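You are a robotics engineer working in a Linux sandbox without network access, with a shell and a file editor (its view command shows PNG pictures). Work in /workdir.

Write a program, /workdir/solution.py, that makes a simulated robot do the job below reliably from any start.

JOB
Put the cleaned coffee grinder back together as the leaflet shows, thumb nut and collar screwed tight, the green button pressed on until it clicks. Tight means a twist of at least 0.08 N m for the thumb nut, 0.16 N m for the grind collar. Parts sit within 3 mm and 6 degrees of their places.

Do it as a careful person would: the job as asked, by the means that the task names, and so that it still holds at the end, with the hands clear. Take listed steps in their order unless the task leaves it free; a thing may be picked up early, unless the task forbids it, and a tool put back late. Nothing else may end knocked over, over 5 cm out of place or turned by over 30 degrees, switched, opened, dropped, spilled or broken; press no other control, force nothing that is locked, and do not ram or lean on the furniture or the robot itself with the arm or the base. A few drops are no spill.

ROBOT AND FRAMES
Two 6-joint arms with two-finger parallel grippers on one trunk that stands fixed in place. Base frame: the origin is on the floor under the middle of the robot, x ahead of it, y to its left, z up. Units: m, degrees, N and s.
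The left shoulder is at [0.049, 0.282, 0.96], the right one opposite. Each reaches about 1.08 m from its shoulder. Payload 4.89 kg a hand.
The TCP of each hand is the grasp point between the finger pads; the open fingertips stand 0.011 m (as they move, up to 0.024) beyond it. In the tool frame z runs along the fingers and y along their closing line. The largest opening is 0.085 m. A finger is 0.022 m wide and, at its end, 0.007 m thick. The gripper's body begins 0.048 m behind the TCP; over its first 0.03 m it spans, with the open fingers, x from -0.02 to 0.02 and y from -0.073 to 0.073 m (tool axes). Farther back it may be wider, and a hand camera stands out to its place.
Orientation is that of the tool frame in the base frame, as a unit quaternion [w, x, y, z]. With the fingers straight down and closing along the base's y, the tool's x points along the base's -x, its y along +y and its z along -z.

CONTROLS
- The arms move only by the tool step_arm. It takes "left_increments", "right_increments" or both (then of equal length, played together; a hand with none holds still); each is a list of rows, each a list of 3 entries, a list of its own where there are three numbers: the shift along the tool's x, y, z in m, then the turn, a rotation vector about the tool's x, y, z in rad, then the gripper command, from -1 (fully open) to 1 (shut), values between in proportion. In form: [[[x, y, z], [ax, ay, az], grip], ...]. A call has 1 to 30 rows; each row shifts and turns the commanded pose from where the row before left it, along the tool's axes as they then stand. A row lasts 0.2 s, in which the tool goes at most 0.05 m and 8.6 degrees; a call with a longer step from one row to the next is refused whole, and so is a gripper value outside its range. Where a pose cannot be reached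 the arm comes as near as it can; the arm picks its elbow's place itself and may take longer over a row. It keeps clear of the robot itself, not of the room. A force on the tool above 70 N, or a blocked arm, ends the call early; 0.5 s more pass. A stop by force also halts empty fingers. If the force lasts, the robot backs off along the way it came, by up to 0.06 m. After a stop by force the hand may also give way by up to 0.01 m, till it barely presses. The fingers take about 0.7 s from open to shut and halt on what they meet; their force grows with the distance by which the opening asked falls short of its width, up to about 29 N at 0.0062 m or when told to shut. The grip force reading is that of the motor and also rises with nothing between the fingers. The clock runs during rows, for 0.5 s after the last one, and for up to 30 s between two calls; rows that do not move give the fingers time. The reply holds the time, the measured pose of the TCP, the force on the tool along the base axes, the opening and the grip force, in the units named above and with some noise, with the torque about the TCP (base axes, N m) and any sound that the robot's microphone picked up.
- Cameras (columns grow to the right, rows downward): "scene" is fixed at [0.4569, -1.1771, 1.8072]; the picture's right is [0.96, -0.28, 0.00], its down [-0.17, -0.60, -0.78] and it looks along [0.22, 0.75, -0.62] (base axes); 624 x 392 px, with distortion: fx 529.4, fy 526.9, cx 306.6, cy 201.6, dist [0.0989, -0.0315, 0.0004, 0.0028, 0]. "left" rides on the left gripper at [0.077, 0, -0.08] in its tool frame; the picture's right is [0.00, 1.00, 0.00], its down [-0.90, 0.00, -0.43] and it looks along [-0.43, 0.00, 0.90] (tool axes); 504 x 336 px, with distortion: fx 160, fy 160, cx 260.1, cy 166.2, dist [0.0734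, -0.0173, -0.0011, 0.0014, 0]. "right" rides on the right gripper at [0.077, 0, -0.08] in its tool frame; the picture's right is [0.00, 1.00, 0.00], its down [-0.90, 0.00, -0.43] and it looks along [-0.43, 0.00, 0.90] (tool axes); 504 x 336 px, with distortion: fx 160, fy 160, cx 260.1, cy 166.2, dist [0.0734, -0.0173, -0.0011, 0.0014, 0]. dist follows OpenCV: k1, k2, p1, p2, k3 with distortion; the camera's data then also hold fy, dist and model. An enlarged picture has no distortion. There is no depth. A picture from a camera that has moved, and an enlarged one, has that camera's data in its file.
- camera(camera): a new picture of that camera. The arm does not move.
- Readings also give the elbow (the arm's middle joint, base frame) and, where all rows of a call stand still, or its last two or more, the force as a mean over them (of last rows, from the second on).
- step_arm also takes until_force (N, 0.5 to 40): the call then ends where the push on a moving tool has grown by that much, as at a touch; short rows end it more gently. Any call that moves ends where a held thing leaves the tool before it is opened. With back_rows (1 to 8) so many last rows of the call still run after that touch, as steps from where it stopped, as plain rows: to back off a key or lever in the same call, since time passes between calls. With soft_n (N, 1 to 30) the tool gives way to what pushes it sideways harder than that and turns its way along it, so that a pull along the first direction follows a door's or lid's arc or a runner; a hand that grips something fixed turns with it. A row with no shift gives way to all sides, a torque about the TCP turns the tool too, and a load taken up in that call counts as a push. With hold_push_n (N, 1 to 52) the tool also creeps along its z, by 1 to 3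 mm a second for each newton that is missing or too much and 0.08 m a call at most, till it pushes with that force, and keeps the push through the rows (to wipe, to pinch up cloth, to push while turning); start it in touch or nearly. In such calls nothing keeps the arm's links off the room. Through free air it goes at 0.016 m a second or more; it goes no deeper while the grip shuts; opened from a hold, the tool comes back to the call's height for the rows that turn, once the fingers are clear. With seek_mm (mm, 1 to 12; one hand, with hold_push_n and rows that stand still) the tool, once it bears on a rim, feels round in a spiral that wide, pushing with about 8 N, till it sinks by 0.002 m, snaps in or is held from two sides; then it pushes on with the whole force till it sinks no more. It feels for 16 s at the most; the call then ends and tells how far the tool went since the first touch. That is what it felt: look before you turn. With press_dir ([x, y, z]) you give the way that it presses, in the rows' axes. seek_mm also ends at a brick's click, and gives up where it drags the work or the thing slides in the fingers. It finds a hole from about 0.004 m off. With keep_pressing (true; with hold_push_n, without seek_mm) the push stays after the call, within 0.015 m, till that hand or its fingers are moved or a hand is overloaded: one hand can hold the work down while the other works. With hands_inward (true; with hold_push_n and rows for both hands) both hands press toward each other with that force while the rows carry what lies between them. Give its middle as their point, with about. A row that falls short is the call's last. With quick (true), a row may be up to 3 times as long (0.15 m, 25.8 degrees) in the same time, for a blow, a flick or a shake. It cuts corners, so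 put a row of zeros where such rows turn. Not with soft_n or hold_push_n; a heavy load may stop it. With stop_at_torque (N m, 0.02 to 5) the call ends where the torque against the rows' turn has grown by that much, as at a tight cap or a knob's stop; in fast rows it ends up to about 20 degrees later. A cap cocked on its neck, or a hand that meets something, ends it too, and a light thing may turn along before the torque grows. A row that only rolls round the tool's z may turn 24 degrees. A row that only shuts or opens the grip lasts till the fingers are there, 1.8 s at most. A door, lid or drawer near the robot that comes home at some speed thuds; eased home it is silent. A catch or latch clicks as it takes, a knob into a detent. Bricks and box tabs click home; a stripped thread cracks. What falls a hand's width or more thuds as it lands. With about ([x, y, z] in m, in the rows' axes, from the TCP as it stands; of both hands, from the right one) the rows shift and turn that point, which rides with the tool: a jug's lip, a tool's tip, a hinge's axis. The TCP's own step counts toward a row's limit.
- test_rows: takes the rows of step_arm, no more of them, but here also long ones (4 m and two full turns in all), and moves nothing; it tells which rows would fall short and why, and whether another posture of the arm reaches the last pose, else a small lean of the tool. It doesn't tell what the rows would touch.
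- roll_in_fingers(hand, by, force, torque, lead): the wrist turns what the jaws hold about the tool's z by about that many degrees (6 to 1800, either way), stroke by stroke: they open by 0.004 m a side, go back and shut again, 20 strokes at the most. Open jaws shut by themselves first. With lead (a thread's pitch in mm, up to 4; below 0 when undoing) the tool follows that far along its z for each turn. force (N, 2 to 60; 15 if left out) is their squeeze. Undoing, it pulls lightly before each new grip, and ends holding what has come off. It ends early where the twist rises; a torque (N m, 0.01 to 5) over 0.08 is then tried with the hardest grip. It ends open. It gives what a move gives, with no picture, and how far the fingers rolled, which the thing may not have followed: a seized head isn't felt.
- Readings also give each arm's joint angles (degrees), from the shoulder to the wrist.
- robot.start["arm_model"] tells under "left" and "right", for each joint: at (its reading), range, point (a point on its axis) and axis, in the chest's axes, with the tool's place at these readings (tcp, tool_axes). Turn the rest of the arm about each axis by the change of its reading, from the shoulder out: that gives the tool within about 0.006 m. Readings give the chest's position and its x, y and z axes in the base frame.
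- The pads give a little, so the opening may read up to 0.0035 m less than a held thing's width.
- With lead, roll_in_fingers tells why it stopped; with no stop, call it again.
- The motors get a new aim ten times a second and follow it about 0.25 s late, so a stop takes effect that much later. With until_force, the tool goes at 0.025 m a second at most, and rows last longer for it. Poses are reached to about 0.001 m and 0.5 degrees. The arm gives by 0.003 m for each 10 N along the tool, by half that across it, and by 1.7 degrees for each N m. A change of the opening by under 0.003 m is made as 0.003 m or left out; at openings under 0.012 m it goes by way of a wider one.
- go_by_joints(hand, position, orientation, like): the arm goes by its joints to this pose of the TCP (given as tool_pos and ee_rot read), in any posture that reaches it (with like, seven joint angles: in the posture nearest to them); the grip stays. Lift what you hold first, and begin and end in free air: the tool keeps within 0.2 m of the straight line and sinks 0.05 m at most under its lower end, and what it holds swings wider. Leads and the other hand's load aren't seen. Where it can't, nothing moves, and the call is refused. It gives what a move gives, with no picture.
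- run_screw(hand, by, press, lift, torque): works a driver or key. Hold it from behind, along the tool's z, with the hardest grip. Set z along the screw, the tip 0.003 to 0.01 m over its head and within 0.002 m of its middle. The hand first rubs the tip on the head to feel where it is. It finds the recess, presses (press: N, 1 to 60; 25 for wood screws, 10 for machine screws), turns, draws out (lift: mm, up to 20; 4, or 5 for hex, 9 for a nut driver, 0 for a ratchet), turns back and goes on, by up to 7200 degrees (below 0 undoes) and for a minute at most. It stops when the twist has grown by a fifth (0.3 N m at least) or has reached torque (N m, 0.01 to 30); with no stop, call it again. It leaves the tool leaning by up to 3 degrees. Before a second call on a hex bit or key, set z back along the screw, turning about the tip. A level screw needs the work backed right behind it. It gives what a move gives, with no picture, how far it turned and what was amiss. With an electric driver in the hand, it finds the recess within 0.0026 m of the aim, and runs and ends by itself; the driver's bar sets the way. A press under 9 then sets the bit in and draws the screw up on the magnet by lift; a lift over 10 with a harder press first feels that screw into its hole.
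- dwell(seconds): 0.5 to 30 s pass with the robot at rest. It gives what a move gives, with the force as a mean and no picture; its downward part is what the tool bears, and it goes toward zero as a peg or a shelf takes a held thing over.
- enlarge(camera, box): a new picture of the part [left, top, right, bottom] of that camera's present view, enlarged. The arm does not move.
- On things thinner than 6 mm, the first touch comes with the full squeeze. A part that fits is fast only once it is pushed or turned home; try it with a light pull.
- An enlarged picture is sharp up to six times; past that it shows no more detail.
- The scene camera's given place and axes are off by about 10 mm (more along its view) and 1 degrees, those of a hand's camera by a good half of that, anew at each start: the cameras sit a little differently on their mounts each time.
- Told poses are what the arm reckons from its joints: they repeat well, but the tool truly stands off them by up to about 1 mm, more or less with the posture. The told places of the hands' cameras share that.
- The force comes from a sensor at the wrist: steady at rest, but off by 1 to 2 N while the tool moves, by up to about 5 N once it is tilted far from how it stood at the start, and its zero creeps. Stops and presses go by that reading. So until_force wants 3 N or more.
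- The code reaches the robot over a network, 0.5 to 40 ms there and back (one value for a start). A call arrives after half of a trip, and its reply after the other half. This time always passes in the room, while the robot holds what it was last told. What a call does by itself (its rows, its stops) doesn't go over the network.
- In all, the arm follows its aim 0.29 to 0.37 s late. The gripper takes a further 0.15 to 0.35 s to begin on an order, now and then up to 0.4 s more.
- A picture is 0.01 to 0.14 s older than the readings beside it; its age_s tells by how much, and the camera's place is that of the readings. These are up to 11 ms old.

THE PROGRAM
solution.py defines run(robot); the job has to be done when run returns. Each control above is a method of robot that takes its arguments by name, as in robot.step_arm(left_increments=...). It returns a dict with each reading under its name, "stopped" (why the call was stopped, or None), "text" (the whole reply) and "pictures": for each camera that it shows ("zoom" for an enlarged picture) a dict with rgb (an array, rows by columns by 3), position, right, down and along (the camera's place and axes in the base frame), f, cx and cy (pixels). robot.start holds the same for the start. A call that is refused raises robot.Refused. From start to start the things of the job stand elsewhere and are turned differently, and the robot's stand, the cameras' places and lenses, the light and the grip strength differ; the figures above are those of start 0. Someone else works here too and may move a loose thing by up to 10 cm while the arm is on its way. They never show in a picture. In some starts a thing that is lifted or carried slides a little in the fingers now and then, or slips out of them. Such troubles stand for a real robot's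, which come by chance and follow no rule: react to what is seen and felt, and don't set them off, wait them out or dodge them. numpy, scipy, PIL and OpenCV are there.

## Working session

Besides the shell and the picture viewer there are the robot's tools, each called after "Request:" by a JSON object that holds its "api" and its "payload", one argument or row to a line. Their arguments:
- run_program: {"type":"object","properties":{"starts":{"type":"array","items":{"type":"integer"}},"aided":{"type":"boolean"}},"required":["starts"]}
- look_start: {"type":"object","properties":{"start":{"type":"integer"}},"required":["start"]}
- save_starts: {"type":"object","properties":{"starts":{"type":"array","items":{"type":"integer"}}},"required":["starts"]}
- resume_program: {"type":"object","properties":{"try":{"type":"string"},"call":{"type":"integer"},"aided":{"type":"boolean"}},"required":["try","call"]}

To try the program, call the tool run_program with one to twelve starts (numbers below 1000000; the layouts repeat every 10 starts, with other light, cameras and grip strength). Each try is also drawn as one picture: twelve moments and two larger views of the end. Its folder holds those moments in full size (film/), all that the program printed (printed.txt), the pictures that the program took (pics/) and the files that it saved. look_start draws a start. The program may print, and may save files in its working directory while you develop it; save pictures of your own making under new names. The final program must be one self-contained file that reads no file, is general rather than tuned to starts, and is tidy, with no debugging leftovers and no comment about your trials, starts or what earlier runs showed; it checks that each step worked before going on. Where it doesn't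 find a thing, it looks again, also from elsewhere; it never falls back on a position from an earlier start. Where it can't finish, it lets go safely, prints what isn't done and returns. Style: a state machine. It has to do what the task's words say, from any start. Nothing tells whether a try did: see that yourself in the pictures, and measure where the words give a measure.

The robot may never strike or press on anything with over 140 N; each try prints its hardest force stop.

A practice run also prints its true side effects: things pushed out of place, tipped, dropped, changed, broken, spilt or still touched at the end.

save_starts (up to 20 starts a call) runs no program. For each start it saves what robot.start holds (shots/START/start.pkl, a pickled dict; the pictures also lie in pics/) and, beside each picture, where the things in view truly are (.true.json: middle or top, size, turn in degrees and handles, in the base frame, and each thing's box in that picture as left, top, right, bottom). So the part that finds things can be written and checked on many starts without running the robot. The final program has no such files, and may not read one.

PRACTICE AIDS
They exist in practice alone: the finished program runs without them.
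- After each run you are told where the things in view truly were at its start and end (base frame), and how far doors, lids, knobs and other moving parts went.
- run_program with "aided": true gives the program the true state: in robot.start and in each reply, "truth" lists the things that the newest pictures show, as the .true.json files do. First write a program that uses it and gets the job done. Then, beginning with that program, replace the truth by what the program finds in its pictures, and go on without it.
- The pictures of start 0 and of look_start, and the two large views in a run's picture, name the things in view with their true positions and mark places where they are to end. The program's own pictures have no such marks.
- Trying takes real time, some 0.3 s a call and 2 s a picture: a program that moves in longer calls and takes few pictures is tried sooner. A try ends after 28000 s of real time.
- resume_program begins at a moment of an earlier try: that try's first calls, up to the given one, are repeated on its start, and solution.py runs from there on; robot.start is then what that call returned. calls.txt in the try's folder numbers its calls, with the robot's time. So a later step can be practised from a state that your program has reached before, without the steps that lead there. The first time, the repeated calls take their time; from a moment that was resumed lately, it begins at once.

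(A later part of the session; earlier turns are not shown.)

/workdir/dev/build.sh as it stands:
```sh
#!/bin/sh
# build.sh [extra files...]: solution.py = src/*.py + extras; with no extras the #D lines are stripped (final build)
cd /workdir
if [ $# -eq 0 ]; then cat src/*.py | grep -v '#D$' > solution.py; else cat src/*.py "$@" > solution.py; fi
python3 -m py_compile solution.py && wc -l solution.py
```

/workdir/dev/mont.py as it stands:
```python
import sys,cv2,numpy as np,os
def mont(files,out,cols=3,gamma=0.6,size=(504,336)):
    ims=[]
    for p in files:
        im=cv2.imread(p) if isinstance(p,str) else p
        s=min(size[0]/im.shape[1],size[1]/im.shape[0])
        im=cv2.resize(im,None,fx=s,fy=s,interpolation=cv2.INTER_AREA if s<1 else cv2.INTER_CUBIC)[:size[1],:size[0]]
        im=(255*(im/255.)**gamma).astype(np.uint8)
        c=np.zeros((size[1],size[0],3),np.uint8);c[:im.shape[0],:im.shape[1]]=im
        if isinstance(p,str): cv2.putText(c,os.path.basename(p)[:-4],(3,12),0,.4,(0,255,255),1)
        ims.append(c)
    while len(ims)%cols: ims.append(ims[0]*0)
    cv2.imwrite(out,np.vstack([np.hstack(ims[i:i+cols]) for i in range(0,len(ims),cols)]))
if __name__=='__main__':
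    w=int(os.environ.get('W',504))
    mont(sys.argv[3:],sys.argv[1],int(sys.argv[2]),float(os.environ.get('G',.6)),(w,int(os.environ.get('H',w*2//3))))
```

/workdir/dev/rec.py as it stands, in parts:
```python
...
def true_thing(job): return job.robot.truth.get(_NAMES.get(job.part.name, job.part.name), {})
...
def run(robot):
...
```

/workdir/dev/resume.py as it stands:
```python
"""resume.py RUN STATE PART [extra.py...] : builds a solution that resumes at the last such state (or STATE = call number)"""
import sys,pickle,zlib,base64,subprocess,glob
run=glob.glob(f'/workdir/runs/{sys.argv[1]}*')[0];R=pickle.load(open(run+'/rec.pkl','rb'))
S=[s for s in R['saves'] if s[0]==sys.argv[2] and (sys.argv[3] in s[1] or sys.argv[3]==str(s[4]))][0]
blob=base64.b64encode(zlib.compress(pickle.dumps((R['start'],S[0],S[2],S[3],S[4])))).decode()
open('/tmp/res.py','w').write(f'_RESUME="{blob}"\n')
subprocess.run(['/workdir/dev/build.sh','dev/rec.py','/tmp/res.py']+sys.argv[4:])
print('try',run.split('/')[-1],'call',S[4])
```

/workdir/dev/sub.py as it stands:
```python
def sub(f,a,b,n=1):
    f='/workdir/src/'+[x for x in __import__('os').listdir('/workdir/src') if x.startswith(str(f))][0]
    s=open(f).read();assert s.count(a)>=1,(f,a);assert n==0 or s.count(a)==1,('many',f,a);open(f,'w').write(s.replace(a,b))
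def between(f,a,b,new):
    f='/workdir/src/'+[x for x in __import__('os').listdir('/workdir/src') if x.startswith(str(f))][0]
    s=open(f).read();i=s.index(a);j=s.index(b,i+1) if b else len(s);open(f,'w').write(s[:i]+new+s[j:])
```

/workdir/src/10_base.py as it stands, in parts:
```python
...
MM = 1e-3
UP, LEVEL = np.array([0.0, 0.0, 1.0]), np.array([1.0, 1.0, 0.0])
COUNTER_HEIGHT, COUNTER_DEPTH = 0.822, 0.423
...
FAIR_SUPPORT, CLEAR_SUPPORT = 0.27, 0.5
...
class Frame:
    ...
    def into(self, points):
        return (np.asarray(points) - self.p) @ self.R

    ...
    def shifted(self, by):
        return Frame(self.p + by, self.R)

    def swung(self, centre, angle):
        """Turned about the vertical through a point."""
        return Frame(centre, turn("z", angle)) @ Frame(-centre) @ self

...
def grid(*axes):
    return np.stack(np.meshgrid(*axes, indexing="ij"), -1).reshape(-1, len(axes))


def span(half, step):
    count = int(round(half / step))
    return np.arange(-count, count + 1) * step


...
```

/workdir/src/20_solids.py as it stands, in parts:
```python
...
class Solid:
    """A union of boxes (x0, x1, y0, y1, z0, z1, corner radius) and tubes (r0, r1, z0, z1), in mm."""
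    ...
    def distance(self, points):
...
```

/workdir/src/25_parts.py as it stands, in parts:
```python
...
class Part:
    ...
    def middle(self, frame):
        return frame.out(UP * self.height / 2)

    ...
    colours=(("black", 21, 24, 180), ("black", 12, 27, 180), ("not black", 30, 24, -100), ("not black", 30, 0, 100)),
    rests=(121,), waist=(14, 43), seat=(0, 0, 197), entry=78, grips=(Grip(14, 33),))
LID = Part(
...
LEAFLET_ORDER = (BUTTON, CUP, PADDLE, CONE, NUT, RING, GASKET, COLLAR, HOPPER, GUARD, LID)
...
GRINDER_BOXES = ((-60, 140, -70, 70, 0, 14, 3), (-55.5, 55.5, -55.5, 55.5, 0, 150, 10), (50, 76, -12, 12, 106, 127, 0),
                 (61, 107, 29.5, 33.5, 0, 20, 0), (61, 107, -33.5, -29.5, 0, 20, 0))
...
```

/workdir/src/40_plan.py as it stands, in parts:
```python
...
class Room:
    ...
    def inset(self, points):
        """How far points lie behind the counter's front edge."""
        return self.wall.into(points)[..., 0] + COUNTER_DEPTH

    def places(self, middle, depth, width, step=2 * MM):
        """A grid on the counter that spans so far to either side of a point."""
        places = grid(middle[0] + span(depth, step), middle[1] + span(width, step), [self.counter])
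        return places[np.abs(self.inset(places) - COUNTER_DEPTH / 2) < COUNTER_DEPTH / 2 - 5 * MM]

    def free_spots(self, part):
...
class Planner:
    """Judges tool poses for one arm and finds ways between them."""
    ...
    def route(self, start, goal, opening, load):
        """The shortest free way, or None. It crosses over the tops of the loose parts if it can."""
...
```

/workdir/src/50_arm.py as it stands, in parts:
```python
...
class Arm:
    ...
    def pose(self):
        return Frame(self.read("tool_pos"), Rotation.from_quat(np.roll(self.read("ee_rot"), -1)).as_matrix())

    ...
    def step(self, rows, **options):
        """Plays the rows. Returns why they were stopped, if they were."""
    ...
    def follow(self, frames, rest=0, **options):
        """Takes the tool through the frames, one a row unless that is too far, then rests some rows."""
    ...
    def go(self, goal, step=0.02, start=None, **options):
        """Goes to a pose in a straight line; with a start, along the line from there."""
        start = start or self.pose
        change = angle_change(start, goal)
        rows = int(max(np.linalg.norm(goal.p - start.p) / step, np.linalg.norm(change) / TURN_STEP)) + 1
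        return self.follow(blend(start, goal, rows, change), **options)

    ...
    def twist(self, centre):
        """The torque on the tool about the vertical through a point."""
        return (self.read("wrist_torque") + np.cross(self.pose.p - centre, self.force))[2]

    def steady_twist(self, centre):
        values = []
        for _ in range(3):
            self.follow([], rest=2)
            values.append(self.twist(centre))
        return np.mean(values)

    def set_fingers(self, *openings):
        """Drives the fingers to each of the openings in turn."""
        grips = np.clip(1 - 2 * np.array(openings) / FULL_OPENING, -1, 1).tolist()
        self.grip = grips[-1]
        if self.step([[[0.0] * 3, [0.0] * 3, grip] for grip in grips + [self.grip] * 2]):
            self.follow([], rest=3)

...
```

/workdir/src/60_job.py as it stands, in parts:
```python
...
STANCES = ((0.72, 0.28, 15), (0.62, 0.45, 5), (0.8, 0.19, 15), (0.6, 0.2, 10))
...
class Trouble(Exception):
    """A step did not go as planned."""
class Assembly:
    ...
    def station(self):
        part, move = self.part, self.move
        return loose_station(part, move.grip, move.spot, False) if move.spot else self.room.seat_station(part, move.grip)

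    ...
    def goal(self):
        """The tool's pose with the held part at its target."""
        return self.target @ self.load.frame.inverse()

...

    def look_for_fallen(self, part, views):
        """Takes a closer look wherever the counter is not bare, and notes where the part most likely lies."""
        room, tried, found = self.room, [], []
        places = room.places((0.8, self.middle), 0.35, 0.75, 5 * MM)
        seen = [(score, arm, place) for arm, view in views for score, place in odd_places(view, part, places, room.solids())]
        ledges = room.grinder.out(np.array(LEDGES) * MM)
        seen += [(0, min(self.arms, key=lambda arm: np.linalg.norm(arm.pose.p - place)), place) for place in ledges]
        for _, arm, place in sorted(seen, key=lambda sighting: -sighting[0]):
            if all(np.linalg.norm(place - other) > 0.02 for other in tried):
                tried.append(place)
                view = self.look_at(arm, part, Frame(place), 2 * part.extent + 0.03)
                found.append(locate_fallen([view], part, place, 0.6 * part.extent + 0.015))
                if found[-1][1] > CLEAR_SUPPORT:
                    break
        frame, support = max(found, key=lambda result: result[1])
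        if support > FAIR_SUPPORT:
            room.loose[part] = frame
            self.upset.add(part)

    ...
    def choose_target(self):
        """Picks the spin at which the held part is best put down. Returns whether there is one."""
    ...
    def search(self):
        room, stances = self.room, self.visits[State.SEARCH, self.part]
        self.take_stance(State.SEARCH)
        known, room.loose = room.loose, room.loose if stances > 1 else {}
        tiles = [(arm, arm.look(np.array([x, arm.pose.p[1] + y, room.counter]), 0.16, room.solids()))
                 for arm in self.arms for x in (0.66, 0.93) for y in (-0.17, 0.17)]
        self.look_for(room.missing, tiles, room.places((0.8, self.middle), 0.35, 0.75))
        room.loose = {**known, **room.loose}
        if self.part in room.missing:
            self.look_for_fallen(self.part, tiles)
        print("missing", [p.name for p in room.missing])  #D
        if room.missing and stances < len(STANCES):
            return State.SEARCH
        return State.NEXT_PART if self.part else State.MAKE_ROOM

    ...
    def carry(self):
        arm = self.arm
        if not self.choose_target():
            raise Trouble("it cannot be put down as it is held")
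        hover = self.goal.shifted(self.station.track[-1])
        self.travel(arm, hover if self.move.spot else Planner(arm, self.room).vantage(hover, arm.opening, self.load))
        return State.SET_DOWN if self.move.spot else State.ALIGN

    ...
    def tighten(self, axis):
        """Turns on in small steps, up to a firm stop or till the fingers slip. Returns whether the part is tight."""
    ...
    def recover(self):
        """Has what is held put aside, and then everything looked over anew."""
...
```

View /tmp/m.png

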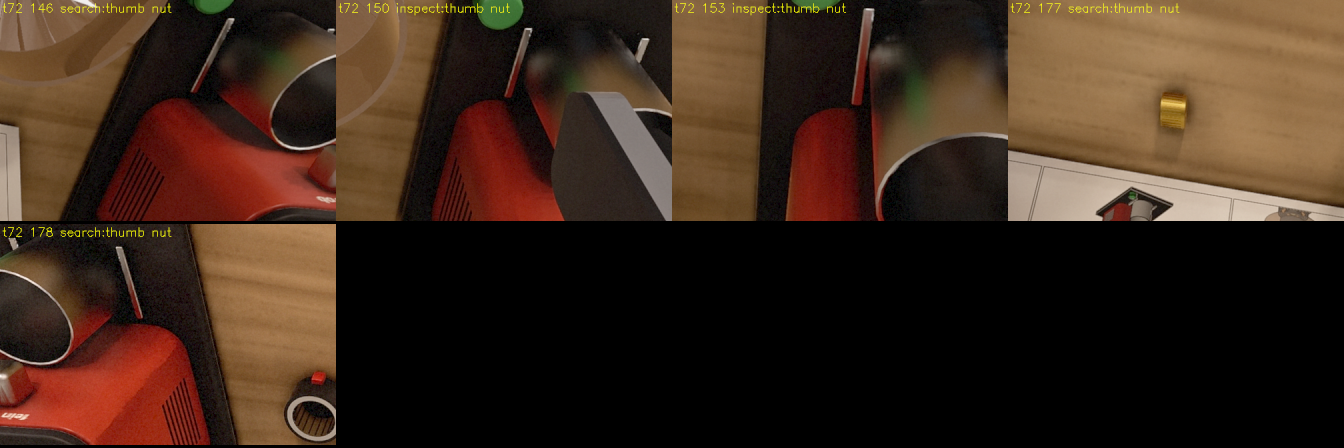

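```bash
cd /workdir && cat dev/sub.py && python3 - <<'E'
import sys;sys.path.insert(0,'dev')
from sub import *
sub(40,'''        """A grid on the counter that spans so far to either side of a point."""
        places = grid(middle[0] + span(depth, step), middle[1] + span(width, step), [self.counter])
        return places[np.abs(self.inset(places) - COUNTER_DEPTH / 2) < COUNTER_DEPTH / 2 - 5 * MM]
''','''        """A grid on the counter round the grinder that spans so far to either side of a point."""
        places = grid(middle[0] + span(depth, step), middle[1] + span(width, step), [self.counter])
        places = places[np.abs(self.inset(places) - COUNTER_DEPTH / 2) < COUNTER_DEPTH / 2 - 5 * MM]
        return places[Solid(self.grinder, GRINDER_BOXES[:1]).distance(places + 7 * MM * UP) > 4 * MM]
''')
sub(60,'''    def look_for_fallen(self, part, views):''','''    def look_for_fallen(self, part, views, enough):''')
sub(60,'''        if support > FAIR_SUPPORT:
            room.loose''','''        if support > enough:
            room.loose''')
sub(60,'''self.look_for_fallen(self.part, tiles)''','''self.look_for_fallen(self.part, tiles, CLEAR_SUPPORT if stances <= len(STANCES) else FAIR_SUPPORT)''')
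E
python3 dev/resume.py 035_start71 plan 121
```

```text
def sub(f,a,b,n=1):
    f='/workdir/src/'+[x for x in __import__('os').listdir('/workdir/src') if x.startswith(str(f))][0]
    s=open(f).read();assert s.count(a)>=1,(f,a);assert n==0 or s.count(a)==1,('many',f,a);open(f,'w').write(s.replace(a,b))
def between(f,a,b,new):
    f='/workdir/src/'+[x for x in __import__('os').listdir('/workdir/src') if x.startswith(str(f))][0]
    s=open(f).read();i=s.index(a);j=s.index(b,i+1) if b else len(s);open(f,'w').write(s[:i]+new+s[j:])
2170 solution.py
try 035_start71 call 121
```

Request:
{"api": "resume_program", "payload": {
  "try": "035_start71",
  "call": 121,
  "aided": true
}}

```text
start 71: the program ran to its end; ended at 942 s after 315 calls; force stops 0; side effects: none; picture: runs/038_start71/film.png
truly, at the start (base frame, m): grinder body middle [0.789, -0.058, 0.917], turned -92.0 degrees; paddle wheel middle [0.82, 0.122, 0.828], turned -105.0 degrees; cone burr middle [0.684, 0.214, 0.831], turned 55.0 degrees; ring burr middle [0.743, 0.421, 0.835], turned 85.0 degrees; gasket middle [0.901, 0.197, 0.827], turned -33.0 degrees; bean hopper middle [0.732, -0.256, 0.864], turned 176.0 degrees; finger guard middle [0.996, 0.195, 0.849], turned 63.0 degrees; hopper lid middle [0.705, -0.476, 0.836], turned 166.0 degrees; grounds cup middle [0.964, 0.103, 0.857], turned -73.0 degrees; thumb nut middle [0.765, -0.368, 0.829], turned 34.0 degrees; grind collar middle [0.77, 0.287, 0.847], turned -44.0 degrees; start button middle [0.863, 0.321, 0.829], turned -4.0 degrees; leaflet middle [0.9, -0.411, 0.955], turned -94.0 degrees
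truly, at the end (base frame, m): grinder body middle [0.789, -0.058, 0.917], turned -92.0 degrees; paddle wheel middle [0.829, -0.06, 0.978], turned -108.0 degrees; cone burr middle [0.829, -0.06, 0.993], turned 56.0 degrees; ring burr middle [0.829, -0.06, 0.993], turned 89.0 degrees; gasket middle [0.829, -0.06, 1.006], turned -36.0 degrees; bean hopper middle [0.829, -0.06, 1.054], turned 173.0 degrees; finger guard middle [0.829, -0.06, 1.046], turned 60.0 degrees; hopper lid middle [0.829, -0.06, 1.104], turned 164.0 degrees; grounds cup middle [0.743, -0.056, 0.871], turned -30.0 degrees; grind collar middle [0.829, -0.06, 0.997], turned -46.0 degrees; start button middle [0.706, -0.107, 0.844], turned -6.0 degrees
truly, parts that move: top workshop drawer slides from 0 (shut) to 306 (open) mm: 0 at the start, 0 to 0 on the way, 0 at the end; top plan drawer slides from 0 (shut) to 306 (open) mm: 0 at the start, 0 to 0 on the way, 0 at the end; third workshop drawer slides from 0 (shut) to 306 (open) mm: 0 at the start, 0 to 0 on the way, 0 at the end; top guest drawer slides from 0 (shut) to 306 (open) mm: 0 at the start, 0 to 0 on the way, 0 at the end; third plan drawer slides from 0 (shut) to 306 (open) mm: 0 at the start, 0 to 0 on the way, 0 at the end; third guest drawer slides from 0 (shut) to 306 (open) mm: 0 at the start, 0 to 0 on the way, 0 at the end; top spare drawer slides from 0 (shut) to 306 (open) mm: 0 at the start, 0 to 0 on the way, 0 at the end
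last finish:hopper lid calls 436 time 941.6 cpu 19
```

```bash
cd /workdir && grep -v '^ seen\|^ turned' runs/038_start71/log.txt | head -40 | cut -c1-200; python3 dev/resume.py 035_start78 check 73
```

```text
[121] plan ==== bean hopper right [60.  0.  0.] 4 0 0.01 (array([0.72, 0.14, 0.82]), 0)
[121] approach  seen bean hopper [ 0.53 -0.16] 0.87
[124] grasp  width 0.003 34.6 [-0.25  0.29  0.45] [ 0.14 -0.15 -0.29]
[127] carry [129] set_down  in hand [-0.31 -0.33 -0.73] 0.0 0.8
   [132] stop: row 5 (right hand): touch
[134] next_part [134] plan ==== thumb nut right [-150.   10.    0.] 19 -10 0.1 None
[134] approach  seen thumb nut [-0.07 -0.57] 0.95
[139] grasp  width 0.0179 38.5 [-0.22  0.42  0.9 ] [-0.06  0.06 -0.16]
[142] carry [143] align  grinder [ 0.4   0.08 -0.04] -0.04 0.87
 in hand [ 0.53  0.12 -0.94] 0.0 0.88
[147] seat    [148] stop: row 11 (right hand): touch
 down [-0.01  0.23  7.16] [0.1 0.2 1.1]
[148] release [150] check  sits [-0.39 -0.01  1.35] 0.0 0.95 True
    truth xy [-0.05  0.6 ] z [186. 200.] tilt 0 yaw 134 body [0.789, -0.058] -92.0
[151] screw  stroke right 19 [ 94.85 -20.     0.  ]
 grinder [ 0.19 -0.03  0.34] 0.15 0.9
   [225] stop: row 6 (right hand): the torque grew by the amount asked
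0.13 0.13 0.13 0.1 0.07 0.09 0.1 0.1 0.09 0.05 0.04 0.02 -0.01 -0.02 -0.0 0.05 0.07 0.11 0.14 0.11 0.14 0.21 [259] check  sits [0.32 0.31 0.79] 0.0 0.91 True
    truth xy [-0.05  0.6 ] z [180. 194.] tilt 0 yaw 134 body [0.789, -0.058] -92.0
[260] next_part [260] plan ==== ring burr left [129.83  20.     0.  ] 42.5 -20 0.51 None
[260] approach  seen ring burr [ 0.25 -0.93] 0.88
[265] grasp  width 0.0429 38.4 [0.64 0.7  0.1 ] [-0.32 -0.04  0.67]
[268] carry [269] align  grinder [-0.41  1.04 -0.58] 0.05 0.85
 in hand [ 0.13  0.24 -0.64] 0.0 0.71
[274] seat    [275] stop: row 27 (left hand): touch
 down [ 0.11 -0.83  0.18] [1.5 0.2 0.7]
[275] release [277] check  sits [-0.02 -0.88  0.35] 0.0 0.8 True
    truth xy [-0.01 -0.4 ] z [158. 184.] tilt 0 yaw -179 body [0.789, -0.058] -92.0
[278] next_part [278] plan ==== gasket left [135.  20.   0.] 36 -20 0.47 None
[278] approach  seen gasket [ 0.71 -0.17] 0.94
[282] grasp    [284] stop: row 9 (left hand): touch
 counter [ 0.12 -0.41 -4.59] [1.  1.3 0.9]
 width 0.035 4.1 [0.39 1.16 0.31] [-0.28 -0.71  1.01]
[287] carry [288] align  grinder [0.14 0.52 0.76] 0.32 0.74
 in hand [-0.22  0.55 -0.01] 0.0 0.93
[293] seat  down [-0.43 -0.73  8.23] [0.9 0.6 0.8]
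[294] release [296] check  sits [-0.02 -0.42  0.22] 0.0 0.95 False
    truth xy [-0.01 -0.4 ] z [179. 190.] tilt 0 yaw 56 body [0.789, -0.058] -92.0
[297] next_part [297] plan ==== grind collar left [135.  20.   0.] 60 -20 0.63 None
[297] approach  seen grind collar [ 0.22 -0.54] 0.88
2170 solution.py
try 035_start78 call 73
```

Request:
{"api": "resume_program", "payload": {
  "try": "035_start78",
  "call": 73,
  "aided": true
}}

```text
start 78: the program ran to its end; ended at 751 s after 281 calls; force stops 0; side effects: none; picture: runs/039_start78/film.png
truly, at the start (base frame, m): grinder body middle [0.809, 0.144, 0.917], turned 96.0 degrees; paddle wheel middle [0.74, 0.367, 0.828], turned 87.0 degrees; cone burr middle [0.718, 0.494, 0.831], turned -156.0 degrees; ring burr middle [0.859, 0.337, 0.835], turned 136.0 degrees; gasket middle [0.809, 0.595, 0.827], turned 151.0 degrees; bean hopper middle [0.765, -0.041, 0.864], turned -73.0 degrees; finger guard middle [0.756, 0.274, 0.849], turned -124.0 degrees; hopper lid middle [0.752, -0.259, 0.836], turned 72.0 degrees; grounds cup middle [1.018, 0.26, 0.857], turned 5.0 degrees; thumb nut middle [0.775, -0.144, 0.829], turned -30.0 degrees; grind collar middle [0.803, 0.48, 0.847], turned -19.0 degrees; start button middle [0.952, 0.391, 0.829], turned -126.0 degrees
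truly, at the end (base frame, m): grinder body middle [0.808, 0.141, 0.917], turned 94.0 degrees; paddle wheel middle [0.768, 0.139, 0.978], turned 84.0 degrees; cone burr middle [0.768, 0.139, 0.993], turned -162.0 degrees; ring burr middle [0.768, 0.138, 0.993], turned 94.0 degrees; gasket middle [0.768, 0.138, 1.006], turned 145.0 degrees; bean hopper middle [0.768, 0.139, 1.054], turned -76.0 degrees; finger guard middle [0.768, 0.139, 1.046], turned -135.0 degrees; hopper lid middle [0.768, 0.139, 1.104], turned 70.0 degrees; grounds cup middle [0.853, 0.144, 0.871], turned -69.0 degrees; grind collar middle [0.768, 0.138, 0.997], turned -18.0 degrees; start button middle [0.884, 0.2, 0.844], turned -167.0 degrees
truly, parts that move: top workshop drawer slides from 0 (shut) to 306 (open) mm: 0 at the start, 0 to 0 on the way, 0 at the end; top plan drawer slides from 0 (shut) to 306 (open) mm: 0 at the start, 0 to 0 on the way, 0 at the end; third workshop drawer slides from 0 (shut) to 306 (open) mm: 0 at the start, 0 to 0 on the way, 0 at the end; third plan drawer slides from 0 (shut) to 306 (open) mm: 0 at the start, 0 to 0 on the way, 0 at the end; top guest drawer slides from 0 (shut) to 306 (open) mm: 0 at the start, 0 to 0 on the way, 0 at the end; third guest drawer slides from 0 (shut) to 306 (open) mm: 0 at the start, 0 to 0 on the way, 0 at the end
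last finish:hopper lid calls 354 time 750.9 cpu 19
```

```bash
cd /workdir && grep -v '^ seen\|^ turned' runs/039_start78/log.txt | head -8 | cut -c1-200; grep "truth xy" runs/035_start78/log.txt | head -3; grep -B12 -A3 "^\[73\] check" runs/035_start78/log.txt | cut -c1-200 | head -40; cat dev/x_drop.py; cat dev/t_right.py
```

```text
[73] check  sits [ 0.6  -1.57 -0.24] 0.0 0.58 True
    truth xy [86.17 -0.83] z [14. 84.] tilt 0 yaw -164 body [0.809, 0.144] 96.0
[74] next_part [74] plan ==== paddle wheel left [0. 0. 0.] 41 0 0.02 None
[74] approach  way out [ 0.  0. 20.]
[79] grasp    [81] stop: row 6 (left hand): touch
 counter [ 0.34 -0.14 -3.52] [0.  0.3 0.8]
 width 0.0421 33.8 [-0.21  0.1   1.02] [ 0.14 -0.24 -0.62]
[84] carry [85] align  grinder [ 0.46  0.68 -0.32] -0.14 0.92
    truth xy [120.86  51.83] z [15. 30.] tilt 0 yaw 99 body [0.809, 0.144] 96.0
    truth xy [120.86  51.83] z [14. 29.] tilt 0 yaw 99 body [0.809, 0.144] 96.0
def _HOOK(job):
    rng=np.random.default_rng(int(abs(job.robot.start['pictures']['left']['cx'])*1000))
    job.calibrate();job.visits[State.SURVEY,None]=1;job.visits[State.SEARCH,None]=1;job.survey();job.visits[State.SEARCH,None]=1;job.search();room=job.room
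    T=lambda p: job.robot.truth[_NAMES.get(p.name,p.name)]
    def sync():
        for p in LEAFLET_ORDER:
            t=T(p)
            if t['centre'][2]>.8: room.loose[p]=Frame(np.r_[t['centre'][:2],room.counter],turn('z',t['yaw']+90))
            else: room.loose.pop(p,None)
    for rnd in range(3):
        for part in (NUT,CONE,BUTTON,PADDLE,GASKET,RING,GUARD,COLLAR,CUP,LID,HOPPER):
            sync()
            if T(part)['tilt']>3 or part not in room.loose or T(part)['foot_top_z'][0]>.825: continue
            job.part=part;job.robot.state='drop';job.load=None
            job.move=plan_move(room,job.arms,part)
            if not job.move.arm: continue
            arm=job.arm;f=room.loose[part];move=job.move
            try:
                job.park(arm);arm.set_fingers(move.grip.wide)
                job.travel(arm,(f@move.grasp).shifted(loose_station(part,move.grip,f,True).track[-1]))
                if Assembly.grasp(job) is not State.CARRY: continue
                job.choose_target();way=Planner(arm,room).route(arm.pose,job.goal.shifted(job.station.track[-1]),arm.opening,job.load)
                if not way: way=[arm.pose.shifted(.03*UP)]
                k=int(rng.integers(0,4));poses=[arm.pose]+way[:k+3];poses+=poses[-1:]*(k+6-len(poses));g=1-2*min(.085,arm.opening+.008+move.grip.squash*MM)/.085
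                arm.step([[a.into(b.p).tolist(),Rotation.from_matrix(a.R.T@b.R).as_rotvec().round(9).tolist(),g if i>=k else arm.grip] for i,(a,b) in enumerate(zip(poses,poses[1:]))])
                arm.grip=g;job.load=None;arm.follow([],rest=10);t=T(part)
                print('\nDROP',part.name,'k',k,'tilt',t['tilt'],'moved',((np.array(t['centre'])-f.p)/MM).round(),arm.sounds[-4:]);arm.sounds=''
            except (Trouble,job.robot.Refused) as e:
                print('\nDROP trouble',e);job.load=None;arm.set_fingers(move.grip.wide)
    job.part=None
    for k in (1,3):
        job.visits[State.SEARCH,None]=k;job.take_stance(State.SEARCH);sync();job.robot.state=f'tile{k}'
        for arm in job.arms:
            for x in (.66,.93):
                for y in (-.17,.17): arm.look(np.array([x,arm.pose.p[1]+y,room.counter]),.16)
        for p in list(room.loose):
            if T(p)['tilt']>3:
                c=np.array(T(p)['centre']);arm=min(job.arms,key=lambda a:np.linalg.norm(a.pose.p-c));job.robot.state=f'far:{p.name}';arm.look(c,1.3*max(p.radius,p.height/2)+.02)
    for p in list(room.loose):
        if T(p)['tilt']>3:
            c=np.array(T(p)['centre']);arm=job.arms[int(c[1]<room.grinder.p[1])];job.robot.state=f'near:{p.name}'
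            for yaws in ((0,30,-30,60,-60),(170,-170,140,-140,110,-110)):
                poses=[Frame(np.r_[c[:2],.95]+[dx,0,0],tool_axes(y,l)) for dx in (0,-.05,-.1) for l in (0,20,-20) for y in yaws]
                ok=Planner(arm,room).costs(*stack(poses),.085)<3
                if ok.any():
                    try: job.park(arm);job.travel(arm,poses[ok.argmax()]);arm.look(c,1.3*max(p.radius,p.height/2)+.02)
                    except Trouble: pass
    print('END',{p.name:T(p)['tilt'] for p in LEAFLET_ORDER})
from lib import *
mode,N=sys.argv[1],int(sys.argv[2]);only=sys.argv[3:] 
rng=np.random.default_rng(1)
def arms_of(S):
    rb=Obj();rb.start=S;return [Arm(rb,'left'),Arm(rb,'right')]
for part in LEAFLET_ORDER:
    if only and not any(o in part.name for o in only): continue
    for tilt in (part.rests if mode=='fall' else [0]):
        res=[];t=time.time()
        for k in range(N):
            room,S=true_room(k%10);arms=arms_of(S);room=room.at_step(part);src=room.loose[part]
            while 1:
                a=rng.uniform(0,360);pl=src.p+radial(a)*rng.uniform(.03,.13 if mode=='fall' else .1);f=part.resting(pl,tilt,rng.uniform(0,360))
                S_=Load(part,f).spheres();P_=S_[:,:3].copy();P_[:,2]=np.maximum(P_[:,2],.85 if 0 else .828)
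                if min(s.distance(P_).min() for s in room.solids(part))>(0 if mode=='fall' else .006) and .01<room.inset(P_).min() and room.inset(P_).max()<COUNTER_DEPTH-.002: break
            room.loose[part]=f;seq=''
            for _ in range(7):
                if mode=='fall' and room.loose[part].upright: break
                m=plan_move(room,arms,part)
                if not m.arm: m=plan_clearing(room,arms,part)
                if not m.arm: seq+=f'X({pl[0]:.2f},{pl[1]:.2f},w{(COUNTER_DEPTH-room.inset(pl))*100:.0f},g{room.solids()[0].distance(pl)*100:.0f},l{room.solids()[-1].distance(pl)*100:.0f})';break
                if not m.spot: seq+='s';break
                seq+='c' if m.part is not part else 'u' if m.spot.upright else 'l'
                room.loose[m.part]=Frame(m.spot.p*LEVEL+.822*UP) if m.spot.tilt<80 and m.spot.tilt<room.loose[m.part].tilt-5 else m.spot
            res.append(f'{k%10}{seq}')
        print(part.name,tilt,f"fail {sum('X' in r for r in res)}/{N}",*res,round(time.time()-t),flush=True)
```

```bash
cd /workdir && grep -n "truth xy\|====" runs/039_start78/log.txt | cut -c1-140; awk '/==== grind collar/,/==== bean/' runs/039_start78/log.txt | cut -c1-330
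```

```text
2:    truth xy [86.17 -0.83] z [14. 84.] tilt 0 yaw -164 body [0.809, 0.144] 96.0
3:[74] next_part [74] plan ==== paddle wheel left [0. 0. 0.] 41 0 0.02 None
13:    truth xy [-0.2  0.2] z [150. 162.] tilt 0 yaw -10 body [0.809, 0.144] 96.0
14:[93] next_part [93] plan ==== cone burr left [0. 0. 0.] 26.5 0 0.02 None
27:    truth xy [0.8 0.1] z [162. 180.] tilt 0 yaw 104 body [0.809, 0.144] 96.0
28:[112] next_part [112] plan ==== thumb nut right [-127.5   20.     0. ] 19 -20 0.46 None
36:    truth xy [0.8 0.1] z [186. 200.] tilt 0 yaw -126 body [0.809, 0.144] 96.0
53:    truth xy [0.8 0.1] z [180. 194.] tilt 0 yaw -127 body [0.809, 0.144] 96.0
54:[210] next_part [210] plan ==== ring burr left [49.24  0.    0.  ] 42.5 0 0.09 None
62:    truth xy [0.8 0.1] z [158. 184.] tilt 0 yaw 0 body [0.809, 0.144] 96.0
63:[227] next_part [227] plan ==== gasket left [0. 0. 0.] 36 0 0.02 None
72:    truth xy [0.8 0.1] z [179. 190.] tilt 0 yaw 51 body [0.809, 0.144] 96.0
73:[245] next_part [245] plan ==== grind collar left [7.5 0.  0. ] 60 0 0.02 None
81:    truth xy [-0.2  0.2] z [154. 204.] tilt 0 yaw -117 body [0.809, 0.144] 96.0
90:    truth xy [-0.11 -0.2 ] z [150. 200.] tilt 0 yaw -112 body [0.808, 0.141] 94.0
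91:[304] next_part [304] plan ==== bean hopper left [30.  0.  0.] 4 0 0.02 None
99:    truth xy [-0.04  0.8 ] z [190. 275.] tilt 0 yaw -170 body [0.808, 0.141] 94.0
100:[319] next_part [319] plan ==== finger guard left [-75.   0.   0.] 14 0 0.57 None
108:    truth xy [-0.04  0.8 ] z [197. 252.] tilt 0 yaw 131 body [0.808, 0.141] 94.0
109:[335] next_part [335] plan ==== hopper lid left [120.  30.   0.] 21 -30 1.17 None
117:    truth xy [-0.04  0.8 ] z [268. 297.] tilt 0 yaw -24 body [0.808, 0.141] 94.0
[245] next_part [245] plan ==== grind collar left [7.5 0.  0. ] 60 0 0.02 None
[245] approach  seen grind collar [-0.19 -0.17] 0.91
[248] grasp  width 0.0597 33.7 [-0.26 -0.48  0.05] [ 0.53 -0.42  0.53]
[251] carry [252] align  grinder [-0.03  0.36  0.26] -0.24 0.9
 in hand [ 0.05 -0.61  0.41] 0.0 0.87
[257] seat    [258] stop: row 28 (left hand): touch
 down [ 0.19 -0.03  4.07] [-0.1  0.6  1.9]
[258] release [260] check  sits [-0.09 -0.05 -0.74] 0.0 0.9 True
    truth xy [-0.2  0.2] z [154. 204.] tilt 0 yaw -117 body [0.809, 0.144] 96.0
[261] screw  stroke left 25 [13.65  0.    0.  ]
 grinder [ 0.48 -0.49 -0.73] 0.1 0.88
 turned 180 [-8.6  5.7  0.3] 0.04 0.0589
 turned 360 [-0.9  6.9  0.4] 0.07 0.0589
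 turned 540 [-3.9  2.4 -0.2] 0.04 0.0589
   [281] stop: row 16 (left hand): the torque grew by the amount asked
 turned 709 [ 1.3  0.  -0.4] -0.22 0.0589
0.25 0.24 0.25 0.27 0.28 0.29 0.3 0.28 0.31 0.32 [303] check  sits [-1.53 -2.03  0.26] 0.0 0.85 True
    truth xy [-0.11 -0.2 ] z [150. 200.] tilt 0 yaw -112 body [0.808, 0.141] 94.0
[304] next_part [304] plan ==== bean hopper left [30.  0.  0.] 4 0 0.02 None
```

```bash
cd /workdir && for f in runs/03[2-9]_*/log.txt; do echo -n "$(echo $f | cut -d/ -f2): "; awk '/==== grind collar/,/==== bean/' $f | grep -E '^-?[0-9]\.[0-9]+ |truth xy' | sed 's/\[[0-9]*\] check.*//; s/.*body//' | tr '\n' '|' | cut -c1-230; echo; done
```

```text
032_start49: 
033_start50: 
033_start53: 
033_start54: 
033_start55: 
034_start60:  [0.762, -0.008] 81.0|0.23 0.26 0.27 0.29 0.29 0.31 0.33 | [0.763, -0.008] 81.0|

034_start61: 
034_start62:  [0.82, -0.048] -95.0|0.24 0.26 0.26 0.28 0.29 0.3 0.3 0.32 0.3 0.34 | [0.82, -0.048] -95.0|

034_start63:  [0.736, -0.103] -98.0|0.22 0.23 0.25 0.25 0.26 0.28 0.28 0.29 0.29 0.3 0.29 0.3 0.29 0.29 0.47 | [0.736, -0.102] -98.0|

034_start64:  [0.793, 0.203] -82.0|0.25 0.26 0.26 0.28 0.26 0.28 0.27 0.29 0.28 0.27 0.28 0.27 0.47 | [0.793, 0.203] -82.0|

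034_start65: 
034_start66:  [0.784, 0.076] -64.0|0.24 0.26 0.27 0.28 0.29 0.3 0.3 0.3 0.29 0.29 0.3 0.28 0.29 0.52 | [0.784, 0.076] -64.0|

034_start67:  [0.818, -0.096] -81.0|0.18 0.21 0.2 0.2 0.2 0.25 0.24 0.27 0.26 0.28 0.25 0.29 0.28 0.27 0.27 0.26 0.26 0.28 0.47 | [0.818, -0.096] -81.0|

034_start68: 
034_start69:  [0.811, 0.057] 36.0|0.25 0.26 0.27 0.28 0.3 0.29 0.32 0.3 0.31 0.32 0.3 0.3 0.3 0.55 | [0.811, 0.057] 36.0|

035_start70: 
035_start71: 
035_start72: 
035_start73:  [0.736, -0.102] -98.0|0.25 0.27 0.26 0.27 0.28 0.28 0.29 0.27 0.27 0.28 0.29 0.29 0.29 0.54 | [0.736, -0.102] -98.0|

035_start74:  [0.793, 0.203] -82.0|0.27 0.26 0.27 0.28 0.29 0.31 0.31 0.31 0.31 0.3 0.29 0.29 0.29 0.51 | [0.793, 0.203] -82.0|

035_start75:  [0.795, -0.244] 82.0|0.25 0.26 0.28 0.28 0.29 0.29 0.3 0.3 0.3 0.31 0.31 0.31 0.3 0.32 0.44 | [0.795, -0.244] 82.0|

035_start76: 
035_start77:  [0.818, -0.096] -81.0|0.2 0.22 0.24 0.22 0.2 0.25 0.24 0.25 0.27 0.26 0.26 0.26 0.28 0.3 0.29 0.32 0.28 0.33 | [0.818, -0.096] -81.0|

035_start78: 
035_start79:  [0.814, 0.06] 36.0|0.26 0.25 0.26 0.28 0.29 0.29 0.28 0.3 0.29 0.29 0.29 0.29 0.29 0.5 | [0.814, 0.06] 36.0|

036_start70:  [0.762, -0.008] 81.0|0.23 0.23 0.24 0.26 0.26 0.27 0.28 0.3 0.3 0.3 0.29 0.29 0.29 0.29 0.29 0.69 | [0.762, -0.008] 81.0|

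037_start72:  [0.82, -0.048] -95.0|0.28 0.28 0.31 0.29 0.34 | [0.82, -0.048] -95.0|

038_start71:  [0.789, -0.058] -92.0|0.24 0.24 0.23 0.26 0.27 0.28 0.29 0.29 0.3 0.31 0.28 0.29 0.3 0.45 | [0.789, -0.058] -92.0|

039_start78:  [0.809, 0.144] 96.0|0.25 0.24 0.25 0.27 0.28 0.29 0.3 0.28 0.31 0.32 | [0.808, 0.141] 94.0|
```

```bash
cd /workdir && cat src/50_arm.py && python3 - <<'E'
import sys;sys.path.insert(0,'dev')
from sub import *
between(60,'    def tighten(self, axis):','    def recover(self):','''    def tighten(self, axis):
        """Turns on in small steps, till the twist stays high or a firm stop comes. Returns whether the part is tight."""
        arm, snug = self.arm, 1.5 * self.part.torque
        start, idle, twists, tight = arm.pose, arm.steady_twist(axis), [0], False
        arm.set_fingers(0)
        while not tight and len(twists) < (55 if max(twists) > 0.85 * snug else 20):
            arm.follow([arm.pose.swung(axis, -0.8)], rest=2)
            twists.append(arm.twist(axis) - idle)
            print(round(twists[-1], 2), end=" ")  #D
            firm = twists[-1] > snug + 0.08 and arm.steady_twist(axis) - idle > snug + 0.05
            tight = firm or sum(twist > snug for twist in twists) >= 10
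        arm.set_fingers(self.move.grip.slack)
        arm.go(start, rest=1)
        return tight

''')
E
cat > dev/x_slip.py <<'E'
def _HOOK(job):
    rng=np.random.default_rng(int(abs(job.robot.start['pictures']['left']['cx'])*1000))
    done=set();carry=job.carry
    def dropping():
        part,arm,move=job.part,job.arm,job.move
        if part in done or part.name not in _DROPS or not job.choose_target(): return carry()
        done.add(part)
        way=Planner(arm,job.room).route(arm.pose,job.goal.shifted(job.station.track[-1]),arm.opening,job.load) or [arm.pose.shifted(.02*UP)]
        k=int(rng.integers(1,4));poses=[arm.pose]+way[:k+3];poses+=poses[-1:]*(k+6-len(poses));g=1-2*min(.085,arm.opening+.008+move.grip.squash*MM)/.085
        arm.step([[a.into(b.p).tolist(),Rotation.from_matrix(a.R.T@b.R).as_rotvec().round(9).tolist(),g if i>=k else arm.grip] for i,(a,b) in enumerate(zip(poses,poses[1:]))])
        arm.follow([],rest=10);t=true_thing(job)
        print('\nDROP',part.name,'k',k,'tilt',t['tilt'],t['centre'],'holding',arm.holding,arm.opening)
        if not arm.holding: raise Trouble('dropped')
        return carry()
    job.carry=dropping
    job.run()
_DROPS=[p.name for p in LEAFLET_ORDER]
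E
dev/build.sh dev/rec.py dev/x_slip.py; cd dev; python3 t_right.py fall 10 guard
```

```text
# ---------------------------------------------------------------- an arm with its hand and camera

class Arm:
    def __init__(self, robot, side):
        self.robot, self.side = robot, side
        self.outward = 1 if side == "left" else -1
        self.reply = robot.start
        self.kinematics = Kinematics(robot.start["arm_model"][side], np.array(robot.start["chest position"]))
        self.lens = robot.start["pictures"][side]
        self.mount = CAMERA_MOUNT
        self.grip = -1.0
        self.sounds = ""

    def read(self, name):
        return np.array(self.reply[f"{self.side}_{name}"], float)

    @property
    def pose(self):
        return Frame(self.read("tool_pos"), Rotation.from_quat(np.roll(self.read("ee_rot"), -1)).as_matrix())

    @property
    def opening(self):
        return float(self.read("grip_width"))

    @property
    def force(self):
        return self.read("mean force" if f"{self.side}_mean force" in self.reply else "wrist_force")

    @property
    def holding(self):
        return self.opening > 1.5 * MM and self.read("grasp_force") > 0.8

    def step(self, rows, **options):
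        """Plays the rows. Returns why they were stopped, if they were."""
        for first in range(0, len(rows), 30):
            self.reply = self.robot.step_arm(**{f"{self.side}_increments": rows[first:first + 30]}, **options)
            self.sounds += str(self.reply.get("heard", ""))
            if self.reply["stopped"]:
                return self.reply["stopped"]
        return None

    def follow(self, frames, rest=0, **options):
        """Takes the tool through the frames, one a row unless that is too far, then rests some rows."""
        poses = [self.pose]
        for frame in frames:
            change = angle_change(poses[-1], frame)
            rows = int(max(np.linalg.norm(frame.p - poses[-1].p) / 0.049, np.linalg.norm(change) / 8.4)) + 1
            poses += blend(poses[-1], frame, rows, change)
        poses += poses[-1:] * rest
        stopped = self.step([[a.into(b.p).tolist(), Rotation.from_matrix(a.R.T @ b.R).as_rotvec().round(9).tolist(), self.grip]
                             for a, b in zip(poses, poses[1:])], **options)
        if stopped and "left the tool" in stopped and self.holding:
            gaps = [np.linalg.norm(frame.p - self.pose.p) + 0.1 * np.linalg.norm(frame.R - self.pose.R) for frame in frames]
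            return self.follow(frames[np.argmin(gaps):], rest, **options) if gaps else None
        return stopped

    def go(self, goal, step=0.02, start=None, **options):
        """Goes to a pose in a straight line; with a start, along the line from there."""
        start = start or self.pose
        change = angle_change(start, goal)
        rows = int(max(np.linalg.norm(goal.p - start.p) / step, np.linalg.norm(change) / TURN_STEP)) + 1
        return self.follow(blend(start, goal, rows, change), **options)

    def shift(self, by, step=0.02, **options):
        return self.go(self.pose.shifted(by), step, **options)

    def bear_on(self, way, force, frames=(), rest=5, **options):
        """Follows the frames while the tool presses the given way."""
        return self.follow(frames, rest, hold_push_n=force, press_dir=(way @ self.pose.R).tolist(), **options)

    def twist(self, centre):
        """The torque on the tool about the vertical through a point."""
        return (self.read("wrist_torque") + np.cross(self.pose.p - centre, self.force))[2]

    def steady_twist(self, centre):
        values = []
        for _ in range(3):
            self.follow([], rest=2)
            values.append(self.twist(centre))
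        return np.mean(values)

    def set_fingers(self, *openings):
        """Drives the fingers to each of the openings in turn."""
        grips = np.clip(1 - 2 * np.array(openings) / FULL_OPENING, -1, 1).tolist()
        self.grip = grips[-1]
        if self.step([[[0.0] * 3, [0.0] * 3, grip] for grip in grips + [self.grip] * 2]):
            self.follow([], rest=3)

    def zoom(self, point, radius):
        """An enlarged picture of a ball round the point."""
        lens = View(self.lens, self.pose @ self.mount)
        half = lens.size / 2 * np.clip(2 * radius * lens.pixels_per_metre(point) / lens.size[1], 1 / 6, 1)
        middle = np.clip(lens.project(point), half, lens.size - half)
        box = np.clip(np.r_[middle - half, middle + half], 0, np.tile(lens.size, 2))
        return self.robot.enlarge(camera=self.side, box=box.tolist())["pictures"]["zoom"]

    def look(self, point=None, radius=None, blockers=()):
        """A view from the hand's camera: the whole of it, or enlarged round a point."""
        picture = self.zoom(point, radius) if radius else self.robot.camera(camera=self.side)["pictures"][self.side]
        tool = Frame(self.pose.p, told_camera(picture).R @ CAMERA_MOUNT.R.T)
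        return View(picture, tool @ self.mount, [hand_solid(tool, self.opening), *blockers])

    def look_in_hand(self, point, radius):
        """An enlarged view round a point, both in the tool frame."""
        return View(self.zoom(self.pose.out(point), radius), self.mount, [hand_solid(Frame(), self.opening)])

    def calibrate(self):
        """Measures how the camera sits on the open hand. Returns whether that worked."""
        pictures = [self.zoom(self.pose.out([0, side * 0.046, -0.01]), 0.027) for side in (-1, 1)]
        self.mount, quality = calibrate_on_fingers(pictures, CAMERA_MOUNT, self.opening)
        return quality > 0.7
2187 solution.py
finger guard 121 fail 4/10 0u 1u 2u 3X(0.92,0.16,w13,g22,l43) 4X(0.83,0.32,w19,g4,l21) 5X(0.74,0.06,w35,g22,l44) 6lu 7u 8X(0.82,0.36,w23,g15,l34) 9u 78
```

```bash
cd /workdir && python3 - <<'E'
import sys;sys.path.insert(0,'dev')
from sub import *
sub(25,'waist=(14, 43)','waist=(42, 8.5)')
E
cat dev/lib.py | head -20; cd dev; python3 t_right.py fall 10 guard
```

```text
import glob,sys,os,pickle,time
exec(''.join(open(f).read() for f in sorted(glob.glob('/workdir/src/*.py'))))
sys.path.insert(0,'/workdir/dev')
from mont import mont
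np.set_printoptions(precision=2,suppress=True,linewidth=190)
NOM=Frame(np.array([.077,0,-.08]),Rotation.from_matrix(np.array([[0,1,0],[-.9028,0,-.43],[-.43,0,.9028]]).T).as_matrix())
NAMES={'button':'start button','cup':'grounds cup','paddle':'paddle wheel','cone':'cone burr','nut':'thumb nut','ring':'ring burr','gasket':'gasket','collar':'grind collar','hopper':'bean hopper','guard':'finger guard','lid':'hopper lid'}
def draw(v,P,s=2,g=.6,col=(0,255,0)):
    a=(255*(np.clip(v.image[:,:,::-1],0,255)/255.)**g).astype(np.uint8);a=cv2.resize(a,None,fx=s,fy=s,interpolation=cv2.INTER_CUBIC)
    for u in v.project(P) if len(P) else []: cv2.circle(a,tuple(np.round((np.clip(u,-99,9999)+.5)*s-.5).astype(int).tolist()),1,col,-1)
    return a
def survey(s,tags=('tile',)):
    D,T,S=pickle.load(open(f'/workdir/keep/s{s}.pkl','rb'));M=pickle.load(open('/workdir/keep/mounts.pkl','rb'));V=[]
    for d in D:
        h=d[1]
        if d[0] in tags:
            tool=Frame(np.array(d[3][h+'_tool_pos']),told_camera(d[2]).R@NOM.R.T)
            v=View(d[2],tool@Frame(*M[s,h]),[hand_solid(tool,.085)]);v.hand=h;v.tag=d[0];V.append(v)
    tr={k:Frame(np.r_[T[n]['centre'][:2],.822],turn('z',T[n]['yaw'])) for k,n in NAMES.items()}
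    b=T['grinder body'];R=turn('z',b['yaw']-90);tr['body']=Frame(np.r_[b['centre'][:2],.822]-.04*R[:,0],R)
finger guard 121 fail 1/10 0u 1u 2u 3lu 4X(0.83,0.32,w19,g4,l21) 5lu 6lu 7u 8lu 9u 72
```

```bash
cd /workdir && dev/build.sh dev/rec.py dev/x_slip.py
```

```text
2187 solution.py
```

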